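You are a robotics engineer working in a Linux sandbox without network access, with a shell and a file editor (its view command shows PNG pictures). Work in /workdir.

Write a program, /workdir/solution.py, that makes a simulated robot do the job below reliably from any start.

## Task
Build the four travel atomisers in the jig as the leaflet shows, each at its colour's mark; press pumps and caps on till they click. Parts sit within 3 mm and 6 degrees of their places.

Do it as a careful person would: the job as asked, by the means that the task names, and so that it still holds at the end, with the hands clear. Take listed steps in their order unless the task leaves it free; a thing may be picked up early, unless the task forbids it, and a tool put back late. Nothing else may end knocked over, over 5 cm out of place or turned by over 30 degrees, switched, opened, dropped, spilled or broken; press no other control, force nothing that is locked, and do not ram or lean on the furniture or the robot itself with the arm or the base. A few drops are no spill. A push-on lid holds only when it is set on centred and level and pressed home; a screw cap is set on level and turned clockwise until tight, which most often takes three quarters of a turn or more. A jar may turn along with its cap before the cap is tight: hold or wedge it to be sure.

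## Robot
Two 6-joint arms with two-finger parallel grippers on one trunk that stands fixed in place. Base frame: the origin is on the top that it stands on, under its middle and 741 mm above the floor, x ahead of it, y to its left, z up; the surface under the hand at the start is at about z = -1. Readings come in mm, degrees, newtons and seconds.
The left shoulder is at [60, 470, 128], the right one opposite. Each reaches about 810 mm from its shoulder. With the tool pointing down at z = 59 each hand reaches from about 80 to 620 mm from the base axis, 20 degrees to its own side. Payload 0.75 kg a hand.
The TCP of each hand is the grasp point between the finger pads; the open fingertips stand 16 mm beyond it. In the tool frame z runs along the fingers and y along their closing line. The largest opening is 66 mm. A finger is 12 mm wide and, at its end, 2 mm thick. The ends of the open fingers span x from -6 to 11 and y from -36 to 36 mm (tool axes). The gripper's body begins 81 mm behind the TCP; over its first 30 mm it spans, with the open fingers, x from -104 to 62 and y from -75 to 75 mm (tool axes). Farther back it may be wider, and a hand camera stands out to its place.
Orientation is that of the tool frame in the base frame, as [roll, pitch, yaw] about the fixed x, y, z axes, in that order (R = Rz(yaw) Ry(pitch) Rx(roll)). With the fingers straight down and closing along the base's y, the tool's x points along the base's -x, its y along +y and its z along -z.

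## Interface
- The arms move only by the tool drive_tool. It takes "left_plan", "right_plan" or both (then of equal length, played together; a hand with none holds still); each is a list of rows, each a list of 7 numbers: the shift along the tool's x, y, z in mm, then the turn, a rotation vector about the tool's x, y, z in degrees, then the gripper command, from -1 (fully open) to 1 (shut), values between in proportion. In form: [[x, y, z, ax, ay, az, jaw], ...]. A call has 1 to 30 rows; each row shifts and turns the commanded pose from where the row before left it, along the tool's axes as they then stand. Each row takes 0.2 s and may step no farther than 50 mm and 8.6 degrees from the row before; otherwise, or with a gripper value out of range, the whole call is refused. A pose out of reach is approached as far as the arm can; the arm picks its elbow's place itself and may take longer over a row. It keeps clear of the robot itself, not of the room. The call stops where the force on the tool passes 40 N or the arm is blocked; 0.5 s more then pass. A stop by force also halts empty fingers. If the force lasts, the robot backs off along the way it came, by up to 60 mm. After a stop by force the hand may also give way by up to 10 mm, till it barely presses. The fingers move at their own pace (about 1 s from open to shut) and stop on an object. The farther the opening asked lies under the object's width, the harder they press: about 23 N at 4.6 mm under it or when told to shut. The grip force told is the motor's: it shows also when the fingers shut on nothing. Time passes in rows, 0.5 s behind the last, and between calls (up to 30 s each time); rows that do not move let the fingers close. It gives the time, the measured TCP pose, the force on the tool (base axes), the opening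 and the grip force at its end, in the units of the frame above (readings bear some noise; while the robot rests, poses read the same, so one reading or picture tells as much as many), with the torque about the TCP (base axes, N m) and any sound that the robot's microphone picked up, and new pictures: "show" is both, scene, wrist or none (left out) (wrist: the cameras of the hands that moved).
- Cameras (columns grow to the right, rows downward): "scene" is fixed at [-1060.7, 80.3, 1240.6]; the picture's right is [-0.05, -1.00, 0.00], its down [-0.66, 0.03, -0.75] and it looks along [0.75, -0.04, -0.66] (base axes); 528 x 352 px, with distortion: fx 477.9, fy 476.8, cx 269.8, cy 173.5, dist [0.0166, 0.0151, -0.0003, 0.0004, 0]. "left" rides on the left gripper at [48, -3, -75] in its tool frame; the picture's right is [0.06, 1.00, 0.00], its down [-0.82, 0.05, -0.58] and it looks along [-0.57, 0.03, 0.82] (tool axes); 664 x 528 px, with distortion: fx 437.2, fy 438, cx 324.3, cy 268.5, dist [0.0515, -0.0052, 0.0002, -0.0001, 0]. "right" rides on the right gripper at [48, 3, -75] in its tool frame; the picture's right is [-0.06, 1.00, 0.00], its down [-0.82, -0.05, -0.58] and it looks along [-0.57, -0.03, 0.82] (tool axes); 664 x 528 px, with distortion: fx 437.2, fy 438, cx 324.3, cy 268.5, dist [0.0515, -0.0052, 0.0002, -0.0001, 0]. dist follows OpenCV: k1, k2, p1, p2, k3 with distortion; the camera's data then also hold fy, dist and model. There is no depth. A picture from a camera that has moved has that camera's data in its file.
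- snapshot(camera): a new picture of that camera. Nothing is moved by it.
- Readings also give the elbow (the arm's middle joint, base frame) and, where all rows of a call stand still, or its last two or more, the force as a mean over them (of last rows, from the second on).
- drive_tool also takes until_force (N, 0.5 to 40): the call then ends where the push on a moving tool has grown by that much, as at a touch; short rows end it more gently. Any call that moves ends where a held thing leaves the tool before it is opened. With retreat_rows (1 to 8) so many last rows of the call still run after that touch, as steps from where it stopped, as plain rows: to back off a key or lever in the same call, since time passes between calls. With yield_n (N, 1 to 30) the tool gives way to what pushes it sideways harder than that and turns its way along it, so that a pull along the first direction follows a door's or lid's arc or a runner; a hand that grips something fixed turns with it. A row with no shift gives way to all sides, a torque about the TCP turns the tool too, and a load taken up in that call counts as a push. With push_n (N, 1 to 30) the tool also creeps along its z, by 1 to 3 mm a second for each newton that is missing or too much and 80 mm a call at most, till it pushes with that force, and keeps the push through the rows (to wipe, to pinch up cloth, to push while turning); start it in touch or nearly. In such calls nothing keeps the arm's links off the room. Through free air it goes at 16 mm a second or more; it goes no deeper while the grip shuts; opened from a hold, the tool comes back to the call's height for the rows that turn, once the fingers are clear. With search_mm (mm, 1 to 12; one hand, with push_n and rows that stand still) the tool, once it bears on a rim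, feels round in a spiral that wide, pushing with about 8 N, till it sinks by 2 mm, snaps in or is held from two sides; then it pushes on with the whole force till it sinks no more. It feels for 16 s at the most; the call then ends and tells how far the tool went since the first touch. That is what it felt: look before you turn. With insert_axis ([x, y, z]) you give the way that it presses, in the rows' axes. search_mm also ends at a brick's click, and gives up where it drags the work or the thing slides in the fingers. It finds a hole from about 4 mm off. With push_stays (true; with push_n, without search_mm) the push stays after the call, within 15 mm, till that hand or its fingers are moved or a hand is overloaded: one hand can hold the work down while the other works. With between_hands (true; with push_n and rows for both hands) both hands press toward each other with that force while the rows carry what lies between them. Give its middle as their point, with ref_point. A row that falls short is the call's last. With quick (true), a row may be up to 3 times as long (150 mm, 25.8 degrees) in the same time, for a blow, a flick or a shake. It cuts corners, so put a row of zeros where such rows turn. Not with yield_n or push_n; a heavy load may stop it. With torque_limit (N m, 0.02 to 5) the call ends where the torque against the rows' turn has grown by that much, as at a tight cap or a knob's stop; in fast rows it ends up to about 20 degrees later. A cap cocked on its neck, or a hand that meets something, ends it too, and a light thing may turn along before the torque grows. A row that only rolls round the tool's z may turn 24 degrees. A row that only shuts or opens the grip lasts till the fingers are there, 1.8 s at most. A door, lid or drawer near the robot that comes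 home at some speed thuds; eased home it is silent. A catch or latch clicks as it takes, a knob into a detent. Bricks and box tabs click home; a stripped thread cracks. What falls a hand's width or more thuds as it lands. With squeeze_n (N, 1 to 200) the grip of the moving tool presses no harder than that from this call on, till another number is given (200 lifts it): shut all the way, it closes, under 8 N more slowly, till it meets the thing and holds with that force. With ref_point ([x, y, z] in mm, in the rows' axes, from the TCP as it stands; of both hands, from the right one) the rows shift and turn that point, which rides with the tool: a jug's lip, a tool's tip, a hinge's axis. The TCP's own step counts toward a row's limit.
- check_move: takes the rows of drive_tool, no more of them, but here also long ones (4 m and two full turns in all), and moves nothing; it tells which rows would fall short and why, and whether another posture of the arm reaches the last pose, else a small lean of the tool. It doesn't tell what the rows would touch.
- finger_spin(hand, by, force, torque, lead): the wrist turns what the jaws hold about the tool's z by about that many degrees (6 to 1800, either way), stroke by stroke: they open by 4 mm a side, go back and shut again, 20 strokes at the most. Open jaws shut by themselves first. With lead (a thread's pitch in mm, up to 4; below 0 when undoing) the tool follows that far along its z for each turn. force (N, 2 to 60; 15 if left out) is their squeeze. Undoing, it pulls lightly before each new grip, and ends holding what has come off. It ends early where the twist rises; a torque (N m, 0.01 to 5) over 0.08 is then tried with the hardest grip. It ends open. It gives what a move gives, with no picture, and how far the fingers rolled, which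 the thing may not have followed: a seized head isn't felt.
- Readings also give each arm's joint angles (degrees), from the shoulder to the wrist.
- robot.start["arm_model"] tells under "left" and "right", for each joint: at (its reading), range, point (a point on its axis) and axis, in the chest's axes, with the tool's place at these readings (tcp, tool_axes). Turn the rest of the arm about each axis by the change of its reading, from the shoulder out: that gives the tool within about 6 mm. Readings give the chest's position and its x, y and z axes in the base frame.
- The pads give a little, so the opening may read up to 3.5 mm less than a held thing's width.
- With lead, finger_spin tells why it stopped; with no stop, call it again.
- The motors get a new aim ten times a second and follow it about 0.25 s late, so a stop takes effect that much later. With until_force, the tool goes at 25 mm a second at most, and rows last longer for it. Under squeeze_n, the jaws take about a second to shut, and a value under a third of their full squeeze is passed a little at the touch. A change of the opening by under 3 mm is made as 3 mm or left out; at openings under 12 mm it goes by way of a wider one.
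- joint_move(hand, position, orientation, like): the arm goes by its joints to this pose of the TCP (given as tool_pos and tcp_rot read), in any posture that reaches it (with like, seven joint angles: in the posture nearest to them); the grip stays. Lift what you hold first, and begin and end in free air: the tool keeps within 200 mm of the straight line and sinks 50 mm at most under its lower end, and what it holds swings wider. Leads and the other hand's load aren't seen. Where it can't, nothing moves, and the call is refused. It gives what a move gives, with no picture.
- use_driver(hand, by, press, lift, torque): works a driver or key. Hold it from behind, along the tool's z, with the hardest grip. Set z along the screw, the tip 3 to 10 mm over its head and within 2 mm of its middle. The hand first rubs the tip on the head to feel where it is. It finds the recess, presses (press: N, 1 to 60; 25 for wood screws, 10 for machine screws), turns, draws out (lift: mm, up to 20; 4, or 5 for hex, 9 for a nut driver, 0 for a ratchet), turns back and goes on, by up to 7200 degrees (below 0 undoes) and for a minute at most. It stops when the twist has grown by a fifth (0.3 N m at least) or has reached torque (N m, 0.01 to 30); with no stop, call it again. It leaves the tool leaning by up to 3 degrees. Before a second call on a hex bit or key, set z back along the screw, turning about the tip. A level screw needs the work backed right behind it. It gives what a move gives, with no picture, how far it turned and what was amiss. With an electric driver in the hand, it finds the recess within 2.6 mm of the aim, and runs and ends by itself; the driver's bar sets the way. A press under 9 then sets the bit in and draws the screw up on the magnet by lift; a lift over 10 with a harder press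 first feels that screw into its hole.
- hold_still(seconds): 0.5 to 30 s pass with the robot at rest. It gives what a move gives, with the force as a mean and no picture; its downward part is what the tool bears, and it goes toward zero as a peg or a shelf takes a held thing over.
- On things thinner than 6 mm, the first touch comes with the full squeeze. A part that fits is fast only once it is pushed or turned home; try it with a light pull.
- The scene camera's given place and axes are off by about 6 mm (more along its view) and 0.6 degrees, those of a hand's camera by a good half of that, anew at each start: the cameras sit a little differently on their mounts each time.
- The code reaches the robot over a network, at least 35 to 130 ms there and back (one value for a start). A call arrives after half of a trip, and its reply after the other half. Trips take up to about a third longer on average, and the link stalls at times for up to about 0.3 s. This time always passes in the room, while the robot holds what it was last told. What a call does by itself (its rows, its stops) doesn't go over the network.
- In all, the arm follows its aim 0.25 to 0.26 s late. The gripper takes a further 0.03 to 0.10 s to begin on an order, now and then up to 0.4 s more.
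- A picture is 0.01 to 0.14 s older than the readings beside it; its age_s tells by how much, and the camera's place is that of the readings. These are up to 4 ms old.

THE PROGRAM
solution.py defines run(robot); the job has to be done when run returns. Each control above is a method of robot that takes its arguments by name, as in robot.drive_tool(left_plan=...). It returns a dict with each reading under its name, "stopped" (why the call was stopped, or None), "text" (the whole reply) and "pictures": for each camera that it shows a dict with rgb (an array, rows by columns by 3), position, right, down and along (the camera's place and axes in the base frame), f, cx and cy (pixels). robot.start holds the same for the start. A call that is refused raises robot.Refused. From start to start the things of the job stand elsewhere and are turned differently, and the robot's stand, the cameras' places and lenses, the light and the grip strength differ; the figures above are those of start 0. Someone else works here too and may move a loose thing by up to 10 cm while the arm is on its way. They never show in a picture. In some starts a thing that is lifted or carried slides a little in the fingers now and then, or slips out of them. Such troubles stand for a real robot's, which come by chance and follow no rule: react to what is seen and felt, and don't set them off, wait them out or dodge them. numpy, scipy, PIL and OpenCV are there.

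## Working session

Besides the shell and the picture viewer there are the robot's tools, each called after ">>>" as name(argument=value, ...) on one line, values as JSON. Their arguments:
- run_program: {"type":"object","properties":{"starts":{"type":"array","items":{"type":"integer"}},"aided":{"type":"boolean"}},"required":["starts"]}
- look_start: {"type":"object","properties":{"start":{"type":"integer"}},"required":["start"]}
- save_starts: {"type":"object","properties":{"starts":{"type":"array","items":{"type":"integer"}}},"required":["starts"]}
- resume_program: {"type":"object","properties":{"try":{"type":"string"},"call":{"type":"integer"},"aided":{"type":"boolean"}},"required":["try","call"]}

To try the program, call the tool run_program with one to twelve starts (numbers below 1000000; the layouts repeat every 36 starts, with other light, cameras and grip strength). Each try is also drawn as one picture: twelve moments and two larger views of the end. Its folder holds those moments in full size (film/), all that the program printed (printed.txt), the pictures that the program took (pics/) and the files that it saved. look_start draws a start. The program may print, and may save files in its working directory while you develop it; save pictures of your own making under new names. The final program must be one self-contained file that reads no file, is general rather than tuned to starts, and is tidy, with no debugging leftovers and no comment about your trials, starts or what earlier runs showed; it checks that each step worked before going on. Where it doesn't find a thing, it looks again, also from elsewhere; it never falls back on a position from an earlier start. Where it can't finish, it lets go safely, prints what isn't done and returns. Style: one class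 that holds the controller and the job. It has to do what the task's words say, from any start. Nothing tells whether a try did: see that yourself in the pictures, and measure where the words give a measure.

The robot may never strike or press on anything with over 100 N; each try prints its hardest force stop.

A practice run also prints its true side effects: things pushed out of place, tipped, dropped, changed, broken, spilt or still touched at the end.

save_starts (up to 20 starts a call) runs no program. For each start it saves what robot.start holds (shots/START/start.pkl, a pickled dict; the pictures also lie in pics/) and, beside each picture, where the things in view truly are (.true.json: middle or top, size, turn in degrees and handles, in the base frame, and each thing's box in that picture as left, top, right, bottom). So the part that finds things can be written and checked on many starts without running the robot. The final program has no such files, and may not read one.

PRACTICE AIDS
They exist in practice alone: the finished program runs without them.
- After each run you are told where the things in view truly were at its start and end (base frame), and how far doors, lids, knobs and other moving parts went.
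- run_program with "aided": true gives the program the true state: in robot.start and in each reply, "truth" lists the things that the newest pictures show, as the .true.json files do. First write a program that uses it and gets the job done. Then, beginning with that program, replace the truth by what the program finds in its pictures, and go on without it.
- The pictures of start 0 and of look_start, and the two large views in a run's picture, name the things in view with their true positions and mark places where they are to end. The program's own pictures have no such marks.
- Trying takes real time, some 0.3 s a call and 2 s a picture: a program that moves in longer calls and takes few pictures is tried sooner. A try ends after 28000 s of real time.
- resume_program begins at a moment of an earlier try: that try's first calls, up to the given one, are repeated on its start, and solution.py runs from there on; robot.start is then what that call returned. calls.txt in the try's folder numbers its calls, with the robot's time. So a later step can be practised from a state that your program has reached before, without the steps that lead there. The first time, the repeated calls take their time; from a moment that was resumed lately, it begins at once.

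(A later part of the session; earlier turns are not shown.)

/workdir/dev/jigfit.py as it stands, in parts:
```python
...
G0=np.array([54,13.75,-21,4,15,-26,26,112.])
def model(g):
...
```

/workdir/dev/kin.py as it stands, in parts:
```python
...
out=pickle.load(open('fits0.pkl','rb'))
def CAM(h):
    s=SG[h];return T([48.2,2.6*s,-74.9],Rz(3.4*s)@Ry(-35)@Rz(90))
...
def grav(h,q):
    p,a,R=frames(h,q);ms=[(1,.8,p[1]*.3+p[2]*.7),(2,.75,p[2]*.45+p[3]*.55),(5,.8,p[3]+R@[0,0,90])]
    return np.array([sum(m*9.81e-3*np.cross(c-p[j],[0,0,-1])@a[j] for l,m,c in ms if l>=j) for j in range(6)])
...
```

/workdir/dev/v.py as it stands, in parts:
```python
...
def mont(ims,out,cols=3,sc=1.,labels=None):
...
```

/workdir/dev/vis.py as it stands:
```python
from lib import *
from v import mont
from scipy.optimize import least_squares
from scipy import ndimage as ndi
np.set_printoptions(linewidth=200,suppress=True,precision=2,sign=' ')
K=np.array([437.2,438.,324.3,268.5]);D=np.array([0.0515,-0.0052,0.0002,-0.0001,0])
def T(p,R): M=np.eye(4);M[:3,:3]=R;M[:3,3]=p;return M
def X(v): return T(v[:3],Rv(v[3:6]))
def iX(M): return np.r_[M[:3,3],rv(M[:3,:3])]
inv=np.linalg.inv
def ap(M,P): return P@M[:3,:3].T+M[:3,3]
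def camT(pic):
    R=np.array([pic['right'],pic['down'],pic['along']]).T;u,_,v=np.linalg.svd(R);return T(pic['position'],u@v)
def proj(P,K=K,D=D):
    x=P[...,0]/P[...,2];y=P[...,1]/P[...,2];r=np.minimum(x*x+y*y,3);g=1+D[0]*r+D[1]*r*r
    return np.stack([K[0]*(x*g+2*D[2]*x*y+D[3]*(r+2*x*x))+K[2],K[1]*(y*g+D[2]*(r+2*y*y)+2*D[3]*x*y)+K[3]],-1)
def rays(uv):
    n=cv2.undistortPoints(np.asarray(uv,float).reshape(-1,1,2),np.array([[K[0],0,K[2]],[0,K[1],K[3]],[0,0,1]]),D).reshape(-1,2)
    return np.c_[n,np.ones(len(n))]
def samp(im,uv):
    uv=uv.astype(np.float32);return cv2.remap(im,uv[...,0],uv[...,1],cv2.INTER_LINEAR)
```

>>> run_program(starts=[0], aided=true)

```text
start 0: the program ran to its end; ended at 32 s after 26 calls; force stops 0; side effects: none; picture: runs/007_start0/film.png
truly, at the start (base frame, mm): pink shell middle [370.0, 182.0, 28.0], turned -75.0 degrees; glass vial middle [373.0, 422.0, 39.0], turned -97.0 degrees; gold shell middle [274.0, 24.0, 28.0], turned 26.0 degrees; glass vial middle [367.0, 374.0, 39.0], turned -97.0 degrees; teal shell middle [31.0, 163.0, 28.0], turned -152.0 degrees; glass vial middle [361.0, 326.0, 39.0], turned -97.0 degrees; purple shell middle [122.0, 101.0, 28.0], turned -63.0 degrees; glass vial middle [356.0, 279.0, 39.0], turned -97.0 degrees; spray pump middle [199.0, -144.0, 44.0], turned -59.0 degrees; pink cap middle [66.0, -256.0, 12.0], turned -15.0 degrees; spray pump middle [224.0, -186.0, 44.0], turned -59.0 degrees; gold cap middle [422.0, -279.0, 12.0], turned -151.0 degrees; spray pump middle [248.0, -227.0, 44.0], turned -59.0 degrees; teal cap middle [343.0, 24.0, 12.0], turned -49.0 degrees; spray pump middle [273.0, -268.0, 44.0], turned -59.0 degrees; purple cap middle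 [311.0, 86.0, 12.0], turned -4.0 degrees
truly, at the end (base frame, mm): pink shell middle [370.0, 182.0, 28.0], turned -75.0 degrees; glass vial middle [373.0, 422.0, 39.0], turned -97.0 degrees; gold shell middle [274.0, 24.0, 28.0], turned 26.0 degrees; glass vial middle [367.0, 374.0, 39.0], turned -97.0 degrees; teal shell middle [31.0, 163.0, 28.0], turned -152.0 degrees; glass vial middle [361.0, 326.0, 39.0], turned -97.0 degrees; purple shell middle [122.0, 101.0, 28.0], turned -63.0 degrees; glass vial middle [356.0, 279.0, 39.0], turned -97.0 degrees; spray pump middle [199.0, -144.0, 44.0], turned -59.0 degrees; pink cap middle [66.0, -256.0, 12.0], turned -15.0 degrees; spray pump middle [224.0, -186.0, 44.0], turned -59.0 degrees; gold cap middle [422.0, -279.0, 12.0], turned -151.0 degrees; spray pump middle [248.0, -227.0, 44.0], turned -59.0 degrees; teal cap middle [343.0, 24.0, 12.0], turned -49.0 degrees; spray pump middle [273.0, -268.0, 44.0], turned -59.0 degrees; purple cap middle [311.0, 86.0, 12.0], turned -4.0 degrees
.80  0.80  0.80  0.80] q [ 1.00  3.37 -1.01  0.98  1.05  0.98] e [ 0.20  2.57 -0.21  0.18  0.25  0.18] [8.4, -18.1, 0.6] 15.6
step c [ 0.60  0.60 -0.60  0.60  0.60  0.60] q [ 0.74  2.95 -0.56  0.91  0.67  0.83] e [ 0.14  2.35  0.04  0.31  0.07  0.23] [9.1, -21.2, 4.2] 16.4
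step c [ 0.40  0.40 -0.40  0.40  0.40  0.40] q [ 0.62  2.87 -0.44  0.59  0.60  0.74] e [ 0.22  2.47 -0.04  0.19  0.20  0.34] [7.4, -16.6, 0.5] 17.2
step c [ 0.20  0.20 -0.20  0.20  0.20  0.20] q [ 0.21  2.66 -0.26  0.61  0.32  0.44] e [ 0.01  2.46 -0.06  0.41  0.12  0.24] [9.2, -21.5, 3.4] 18.0
step c [ 0.00 -0.00  0.00  0.00  0.00  0.00] q [ 0.05  2.66 -0.26  0.38  0.31  0.30] e [ 0.05  2.66 -0.26  0.38  0.31  0.30] [7.8, -18.1, 1.3] 18.8
hold c [ 0.00 -0.00  0.00  0.00  0.00  0.00] q [ 0.02  2.55 -0.18  0.33  0.21  0.27] e [ 0.02  2.55 -0.18  0.33  0.21  0.27] [9.3, -20.6, 2.0] 20.4
hold c [ 0.00 -0.00  0.00  0.00  0.00  0.00] q [ 0.02  2.55 -0.18  0.33  0.21  0.27] e [ 0.02  2.55 -0.18  0.33  0.21  0.27] [8.8, -20.6, 2.7] 22.0
step c [ 0.30  0.30 -0.30  0.30  0.30  0.30] q [ 0.22  2.64 -0.29  0.29  0.33  0.37] e [-0.08  2.34  0.01 -0.01  0.03  0.07] [7.3, -13.4, 1.2] 22.8
step c [ 0.60  0.60 -0.60  0.60  0.60  0.60] q [ 0.43  2.58 -0.19  0.30  0.28  0.58] e [-0.17  1.98  0.41 -0.30 -0.32 -0.02] [4.4, -7.8, -1.1] 23.6
step c [ 0.90  0.90 -0.90  0.90  0.90  0.90] q [ 0.65  2.58 -0.20  0.76  0.28  0.77] e [-0.25  1.68  0.70 -0.14 -0.62 -0.13] [4.7, -9.0, -1.0] 24.4
step c [ 1.20  1.20 -1.20  1.20  1.20  1.20] q [ 1.14  2.58 -0.22  0.89  0.78  1.24] e [-0.06  1.38  0.98 -0.31 -0.42  0.04] [-2.7, 8.8, -7.5] 25.2
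step c [ 1.50  1.50 -1.50  1.50  1.50  1.50] q [ 1.32  2.59 -0.70  1.22  1.27  1.40] e [-0.18  1.09  0.80 -0.28 -0.23 -0.10] [-5.1, 13.5, -7.0] 26.1
step c [ 1.80  1.80 -1.80  1.80  1.80  1.80] q [ 1.53  2.51 -0.86  1.67  1.49  1.49] e [-0.27  0.71  0.94 -0.13 -0.31 -0.31] [-4.5, 13.5, -5.5] 26.8
step c [ 2.10  2.10 -2.10  2.10  2.10  2.10] q [ 2.02  2.56 -1.17  1.79  1.78  1.98] e [-0.08  0.46  0.93 -0.31 -0.32 -0.12] [-7.6, 17.8, -6.8] 27.8
step c [ 2.40  2.40 -2.40  2.40  2.40  2.40] q [ 2.28  2.61 -1.53  2.12  2.11  2.23] e [-0.12  0.21  0.87 -0.28 -0.29 -0.17] [-6.9, 16.6, -5.4] 28.5
hold c [ 2.40  2.40 -2.40  2.40  2.40  2.40] q [ 2.27  2.69 -1.58  2.30  2.15  2.21] e [-0.13  0.29  0.82 -0.10 -0.25 -0.19] [-7.6, 18.9, -6.2] 30.1
hold c [ 2.40  2.40 -2.40  2.40  2.40  2.40] q [ 2.27  2.69 -1.58  2.30  2.15  2.21] e [-0.13  0.29  0.82 -0.10 -0.25 -0.19] [-7.3, 18.6, -5.6] 31.7
```

```bash
cd /workdir/dev; head -8 ../runs/007_start0/printed.txt | cut -c1-170; python3 -c "
from kin import *
L=pickle.load(open('../runs/007_start0/log.pkl','rb'))
for l in L[1:]:
    r=l['r'];q=np.delete(r['left_joint angles'],2);print(q-l['qc'],r['left_tool_pos'],fk('left',q)[0]-r['left_tool_pos'],r['left_wrist_force'],r['left_ft_torque'])
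L=pickle.load(open('../runs/005_start0/log.pkl','rb'))
for h in SG:
  d=np.array([np.delete(l['r'][h+'_joint angles'],2)-l['q'] for l in L if l['h']==h]);print(d.mean(0),d.std(0))
  d=np.array([iX(inv(T(*fk(h,l['q'])))@camT(l['r']['pictures'][h])@inv(CAM(h))) for l in L if l['h']==h and l['r'].get('pictures')]);print('cam-tcp',d.mean(0),d.std(0))
  d=np.array([iX(inv(T(*fk(h,np.delete(l['r'][h+'_joint angles'],2))))@camT(l['r']['pictures'][h])@inv(CAM(h))) for l in L if l['h']==h and l['r'].get('pictures')]);print('cam-fk',d.mean(0),d.std(0))
  d=np.array([iX(inv(T(*fk(h,np.delete(l['r'][h+'_joint angles'],2))))@T(*fk(h,l['q']))) for l in L if l['h']==h and l['r'].get('pictures')]);print('tcp-fk',d.mean(0),d.std(0))
print([l['r']['right_tool_pos'] for l in L[:12]])
"
```

```text
jm c [ 0.00  0.00  0.00  0.00  0.00  0.00] q [-0.25 -0.02  1.26  0.10 -0.08 -0.36] e [-0.25 -0.02  1.26  0.10 -0.08 -0.36] [-7.5, 16.8, -4.3] 4.3
hold c [ 0.00  0.00  0.00  0.00  0.00  0.00] q [-0.23  0.16  1.10  0.11 -0.10 -0.34] e [-0.23  0.16  1.10  0.11 -0.10 -0.34] [-7.1, 17.4, -4.5] 5.4
hold c [ 0.00  0.00  0.00  0.00  0.00  0.00] q [-0.23  0.16  1.10  0.11 -0.10 -0.34] e [-0.23  0.16  1.10  0.11 -0.10 -0.34] [-8.0, 16.9, -4.1] 7.0
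hold c [ 0.00  0.00  0.00  0.00  0.00  0.00] q [-0.22  0.18  1.07  0.11 -0.09 -0.33] e [-0.22  0.18  1.07  0.11 -0.09 -0.33] [-8.4, 16.5, -4.8] 11.6
step c [ 3.00  3.00 -3.00  3.00  3.00  3.00] q [ 2.80  3.39 -2.34  2.58  2.63  2.73] e [-0.20  0.39  0.66 -0.42 -0.37 -0.27] [-8.7, 19.5, -6.8] 12.4
step c [ 2.00  2.00 -2.00  2.00  2.00  2.00] q [ 2.16  3.45 -2.42  2.23  2.64  2.10] e [ 0.16  1.45 -0.42  0.23  0.64  0.10] [1.7, -6.6, 4.1] 13.2
step c [ 1.50  1.50 -1.50  1.50  1.50  1.50] q [ 1.62  3.43 -1.83  1.59  1.73  1.48] e [ 0.12  1.93 -0.33  0.09  0.23 -0.02] [5.3, -14.5, 3.8] 14.0
step c [ 1.00  1.00 -1.00  1.00  1.00  1.00] q [ 1.07  3.44 -1.03  1.30  1.03  1.03] e [ 0.07  2.44 -0.03  0.30  0.03  0.03] [10.1, -21.6, 3.9] 14.8
[-0.24  0.35  0.7  -0.4  -0.35 -0.34] [231.6, 35.6, 154.9] [ 0.15  0.34  0.13] [-8.7, 19.5, -6.8] [-0.31, -0.28, -0.01]
[ 0.16  1.45 -0.4   0.3   0.65  0.06] [237.7, 37.8, 154.7] [-0.28 -0.02 -0.02] [1.7, -6.6, 4.1] [0.3, 0.28, 0.03]
[ 0.06  1.95 -0.4   0.2   0.25 -0.04] [244.2, 39.6, 151.7] [ 0.13 -0.18  0.21] [5.3, -14.5, 3.8] [0.36, 0.28, 0.06]
[ 0.06  2.45 -0.1   0.3   0.05 -0.04] [248.9, 42.4, 147.4] [ 0.16 -0.14  0.32] [10.1, -21.6, 3.9] [0.37, 0.24, 0.01]
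[ 0.16  2.65 -0.2   0.2   0.25  0.16] [250.4, 43.3, 147.9] [ 0.19  0.09 -0.7 ] [8.4, -18.1, 0.6] [-0.08, 0.07, 0.04]
[ 0.16  2.25  0.1   0.4   0.05  0.16] [252.3, 44.8, 149.0] [-0.56 -0.01  0.5 ] [9.1, -21.2, 4.2] [0.36, 0.29, 0.06]
[ 0.16  2.45 -0.    0.3   0.25  0.26] [254.1, 45.9, 149.0] [-0.09  0.36 -0.02] [7.4, -16.6, 0.5] [-0.15, 0.06, 0.03]
[-0.04  2.45 -0.    0.4   0.15  0.16] [257.1, 47.1, 149.8] [ 0.25  0.52 -0.26] [9.2, -21.5, 3.4] [0.34, 0.27, 0.06]
[ 0.06  2.65 -0.2   0.4   0.25  0.26] [259.0, 48.0, 149.7] [-0.14 -0.05 -0.18] [7.8, -18.1, 1.3] [-0.02, 0.07, 0.03]
[-0.14  2.25  0.1   0.1   0.05 -0.04] [258.1, 47.5, 150.1] [-0.14  0.45  0.25] [7.3, -13.4, 1.2] [0.04, 0.14, -0.01]
[-0.14  1.95  0.4  -0.2  -0.25 -0.04] [256.4, 47.0, 150.0] [-0.65 -0.08  0.35] [4.4, -7.8, -1.1] [-0.05, -0.07, -0.03]
[-0.24  1.65  0.7  -0.2  -0.55 -0.14] [253.3, 45.5, 150.1] [ 0.02  0.3   0.26] [4.7, -9.0, -1.0] [-0.17, -0.24, -0.07]
[-0.04  1.35  1.   -0.3  -0.45 -0.04] [248.6, 45.2, 150.3] [-0.19 -0.09  0.14] [-2.7, 8.8, -7.5] [-0.39, -0.27, -0.07]
[-0.14  1.05  0.8  -0.3  -0.25 -0.14] [246.3, 44.0, 152.7] [-0.24 -0.18  0.37] [-5.1, 13.5, -7.0] [-0.29, -0.27, -0.05]
[-0.34  0.75  0.9  -0.1  -0.25 -0.34] [243.2, 42.8, 154.2] [ 0.42  0.22 -0.03] [-4.5, 13.5, -5.5] [-0.19, -0.23, -0.04]
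[-0.14  0.45  0.9  -0.2  -0.25 -0.24] [239.3, 40.9, 155.5] [-0.    0.14  0.26] [-7.6, 17.8, -6.8] [-0.33, -0.27, -0.01]
[-0.14  0.25  0.9  -0.2  -0.25 -0.24] [236.4, 39.4, 157.0] [-0.25  0.14 -0.45] [-6.9, 16.6, -5.4] [-0.11, -0.17, -0.03]
[-0.01  0.01 -0.01  0.02  0.03 -0.05] [ 0.04  0.04  0.06  0.06  0.06  0.05]
cam-tcp [ 0.   -0.1   0.39  0.01 -0.1   0.  ] [ 0.14  0.16  0.15  0.05  0.05  0.03]
cam-fk [-0.07 -0.07  0.45  0.01 -0.16 -0.04] [ 0.23  0.18  0.29  0.06  0.05  0.04]
tcp-fk [-0.08  0.03  0.06 -0.   -0.06 -0.04] [ 0.21  0.2   0.29  0.05  0.04  0.05]
[-0.    0.01  0.    0.02  0.   -0.05] [ 0.03  0.06  0.11  0.06  0.08  0.05]
cam-tcp [ 0.22 -0.18 -0.4   0.03 -0.1   0.05] [ 0.14  0.16  0.21  0.06  0.05  0.03]
cam-fk [ 0.12 -0.14 -0.47  0.02 -0.14  0.11] [ 0.26  0.23  0.27  0.06  0.06  0.03]
tcp-fk [-0.11  0.05 -0.07 -0.01 -0.04  0.05] [ 0.25  0.19  0.27  0.05  0.05  0.04]
[[332.8, -398.2, 247.1], [332.4, -399.3, 247.1], [332.4, -399.3, 247.1], [332.4, -399.3, 247.1], [332.3, -399.3, 247.1], [332.3, -399.3, 247.1], [332.3, -399.3, 247.1], [332.3, -399.3, 247.1], [332.3, -399.3, 247.1], [332.3, -399.3, 247.0], [332.3, -399.3, 247.0], [332.3, -399.3, 247.0]]
```

```bash
cd /workdir/dev; cat > kin3.py <<'E'
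from kin import *
from jigfit import model,G0
for o in out:
    o['Tm']=o['C']@inv(CAM(o['h']));o['q']=ik(o['h'],o['Tm'][:3,3],o['Tm'][:3,:3]);o['g']=grav(o['h'],o['q'])
g0=np.array([54,13.86,-21.08,4.04,15.04,-27.66,24.36,112.02]);P0,N0,k=model(g0);dP=np.array([model(g0+np.eye(8)[i])[0]-P0 for i in range(1,8)])
k=np.where(k==3,0,k);k=np.where(k==2,np.where(N0[:,0]<0,2,np.where(N0[:,0]>0,3,4)),k)
for o in out:
    c=inv(o['M'])[:3,3]-P0;c/=np.linalg.norm(c,axis=1)[:,None];d=(c*N0).sum(1)
    o['ok']&=(k==0)|((k==1)&(d<-.15))|((k>1)&(d<-.15))
blocks=dict(J=np.full(4,50.),g=np.full(7,1.),z=np.full(5,1.),bias=np.full(5,1.),Jt=np.full(2,2.))
per=dict(cam=[3,3,4,.5,.5,.5],off=[2]*6,grav=[1]*6,K=[3,3,3,3,1],base=[3,3,3,.5,.5,.5])
def run(use):
    names=[(n,None) for n in('J','g','z','bias')]+[(n,h) for h in SG for n in use]
    sig=[np.array(blocks[n] if h is None else per[n],float) for n,h in names];ix=np.cumsum([0]+[len(s) for s in sig]);sig=np.concatenate(sig)
    def un(x): return {nm:x[ix[i]:ix[i+1]] for i,nm in enumerate(names)}
    def f(x):
        d=un(x);j=d['J',None]+[236,66,22,-4];J=T(j[:3],Rz(j[3]));P=P0+np.tensordot(d['g',None],dP,1);P[:,2]+=(d['z',None]*[1,1,1,0,1])[k];b=d['bias',None][k];r=[]
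        for o in out:
            h=o['h'];G=lambda n:d.get((n,h),np.zeros(len(per[n])))
            q=o['q']+G('off')+G('grav')*o['g'];S=T([60,-470*SG[h],0],np.eye(3))
            M=inv(S@X(G('base'))@inv(S)@T(*fk(h,q))@CAM(h)@X(G('cam')))@J;s=o['ok']
            r.append(((proj(ap(M,P[s]),K+G('K')[:4],D+[G('K')[4]/100,0,0,0,0])-o['e'][s])*o['n'][s]).sum(1)+b[s])
        return np.concatenate(r)
    x=np.zeros(len(sig))
    for it in range(7):
        r=f(x);w=1/np.sqrt(1+(r/[30,3,1,.5,.5,.5,.5][it])**2)/.3;Jm=np.stack([(f(x+1e-4*e)-r)/1e-4 for e in np.eye(len(x))],1)*w[:,None]
        H=Jm.T@Jm+np.diag(sig**-2);x-=np.linalg.solve(H,Jm.T@(r*w)+x/sig**2)
    r=f(x);print(use,'med %.3f p90 %.3f'%(np.median(abs(r)),np.percentile(abs(r),90)))
    for n,v in un(x).items(): print('  ',n,v+(g0[1:] if n[0]=='g' else 0))
for use in(['cam','off','grav'],['cam','off','K','grav','base']):run(use)
print(out[0]['g'])
E
time python3 kin3.py
```

```text
['cam', 'off', 'grav'] med 0.207 p90 0.547
   ('J', None) [-1.93  1.73 -3.08  0.77]
   ('g', None) [ 13.9  -20.97   4.03  15.02 -27.55  23.92 111.91]
   ('z', None) [ 1.42  0.44  0.43  0.    0.27]
   ('bias', None) [-0.2  -0.49  0.65  0.15  0.02]
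   ('cam', 'left') [ 0.27  0.74 -1.45 -0.33 -0.24 -0.29]
   ('off', 'left') [-0.38 -0.27 -0.33  2.33 -0.5   1.41]
   ('grav', 'left') [ 0.    0.03  0.21  0.36 -0.23  0.  ]
   ('cam', 'right') [ 1.86 -0.8   0.76 -0.1   0.07 -0.07]
   ('off', 'right') [-0.32  0.24  0.72 -0.3   1.17 -0.96]
   ('grav', 'right') [ 0.    0.01 -0.03 -0.09 -0.09  0.  ]
['cam', 'off', 'K', 'grav', 'base'] med 0.186 p90 0.499
   ('J', None) [-2.48  0.83 -2.47  0.71]
   ('g', None) [ 13.87 -21.02   4.04  15.04 -27.59  23.99 111.84]
   ('z', None) [ 1.03  0.22  0.13  0.   -0.1 ]
   ('bias', None) [-0.17 -0.4   0.57  0.01  0.29]
   ('cam', 'left') [ 0.12  0.21 -0.52 -0.21 -0.26 -0.3 ]
   ('off', 'left') [-0.21  0.48 -0.51  2.32 -0.5   1.49]
   ('K', 'left') [-0.56 -0.28 -0.3  -1.27  0.03]
   ('grav', 'left') [ 0.   -0.01  0.16  0.28  0.01  0.  ]
   ('base', 'left') [ 0.01  0.77 -0.15 -0.19 -0.57  0.02]
   ('cam', 'right') [ 1.87 -1.    1.26  0.    0.03 -0.1 ]
   ('off', 'right') [-0.26  1.05  0.66 -0.3   1.07 -0.85]
   ('K', 'right') [ 0.24 -0.08 -0.5  -0.44  0.09]
   ('grav', 'right') [ 0.   -0.01 -0.05  0.11  0.2   0.  ]
   ('base', 'right') [-0.   -0.78  0.16  0.46 -0.74 -0.02]
[ 0.    7.36  3.36  0.1  -0.14  0.  ]
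real	0m11.365s
user	0m12.922s
sys	0m0.068s
```

```bash
cd /workdir/dev; python3 -c "
from kin import *
L=pickle.load(open('../runs/005_start0/log.pkl','rb'))
P=[l for l in L if l['r'].get('pictures')][-3:]
off={'left':np.array([-0.53,0.31,0.07,2.32,-0.42,1.26]),'right':np.array([-0.48,0.41,0.52,-0.31,1.23,-1.06])}
o=[]
for i,l in enumerate(P):
    r=l['r'];Tl=T(*fk('left',np.delete(r['left_joint angles'],2)+off['left']));Cm=T(*fk('right',l['q']+off['right']))@CAM('right')@X([1.84,-1.06,1.04,-.12,.07,-.08])
    z,u=np.meshgrid(np.arange(-260,40,.5),np.arange(-120,120,.5),indexing='ij')
    pts=np.stack([u,0*u,z] if i!=1 else [0*u,u,z],-1)
    im=samp(r['pictures']['right']['rgb'],proj(ap(inv(Cm)@Tl,pts)));im=(255*(im/255.)**.5).astype(np.uint8)
    im[::40,::2]=255;im[::2,::40]=255;im[520]=im[:,240]=(255,0,0);o.append(im);print(ap(inv(Tl),Cm[:3,3]))
mont(o,'a.png',3)
"
```

```text
[  39.43 -337.35  -46.57]
[-336.65  -41.85  -48.17]
[-46.54 336.04 -48.17]
```

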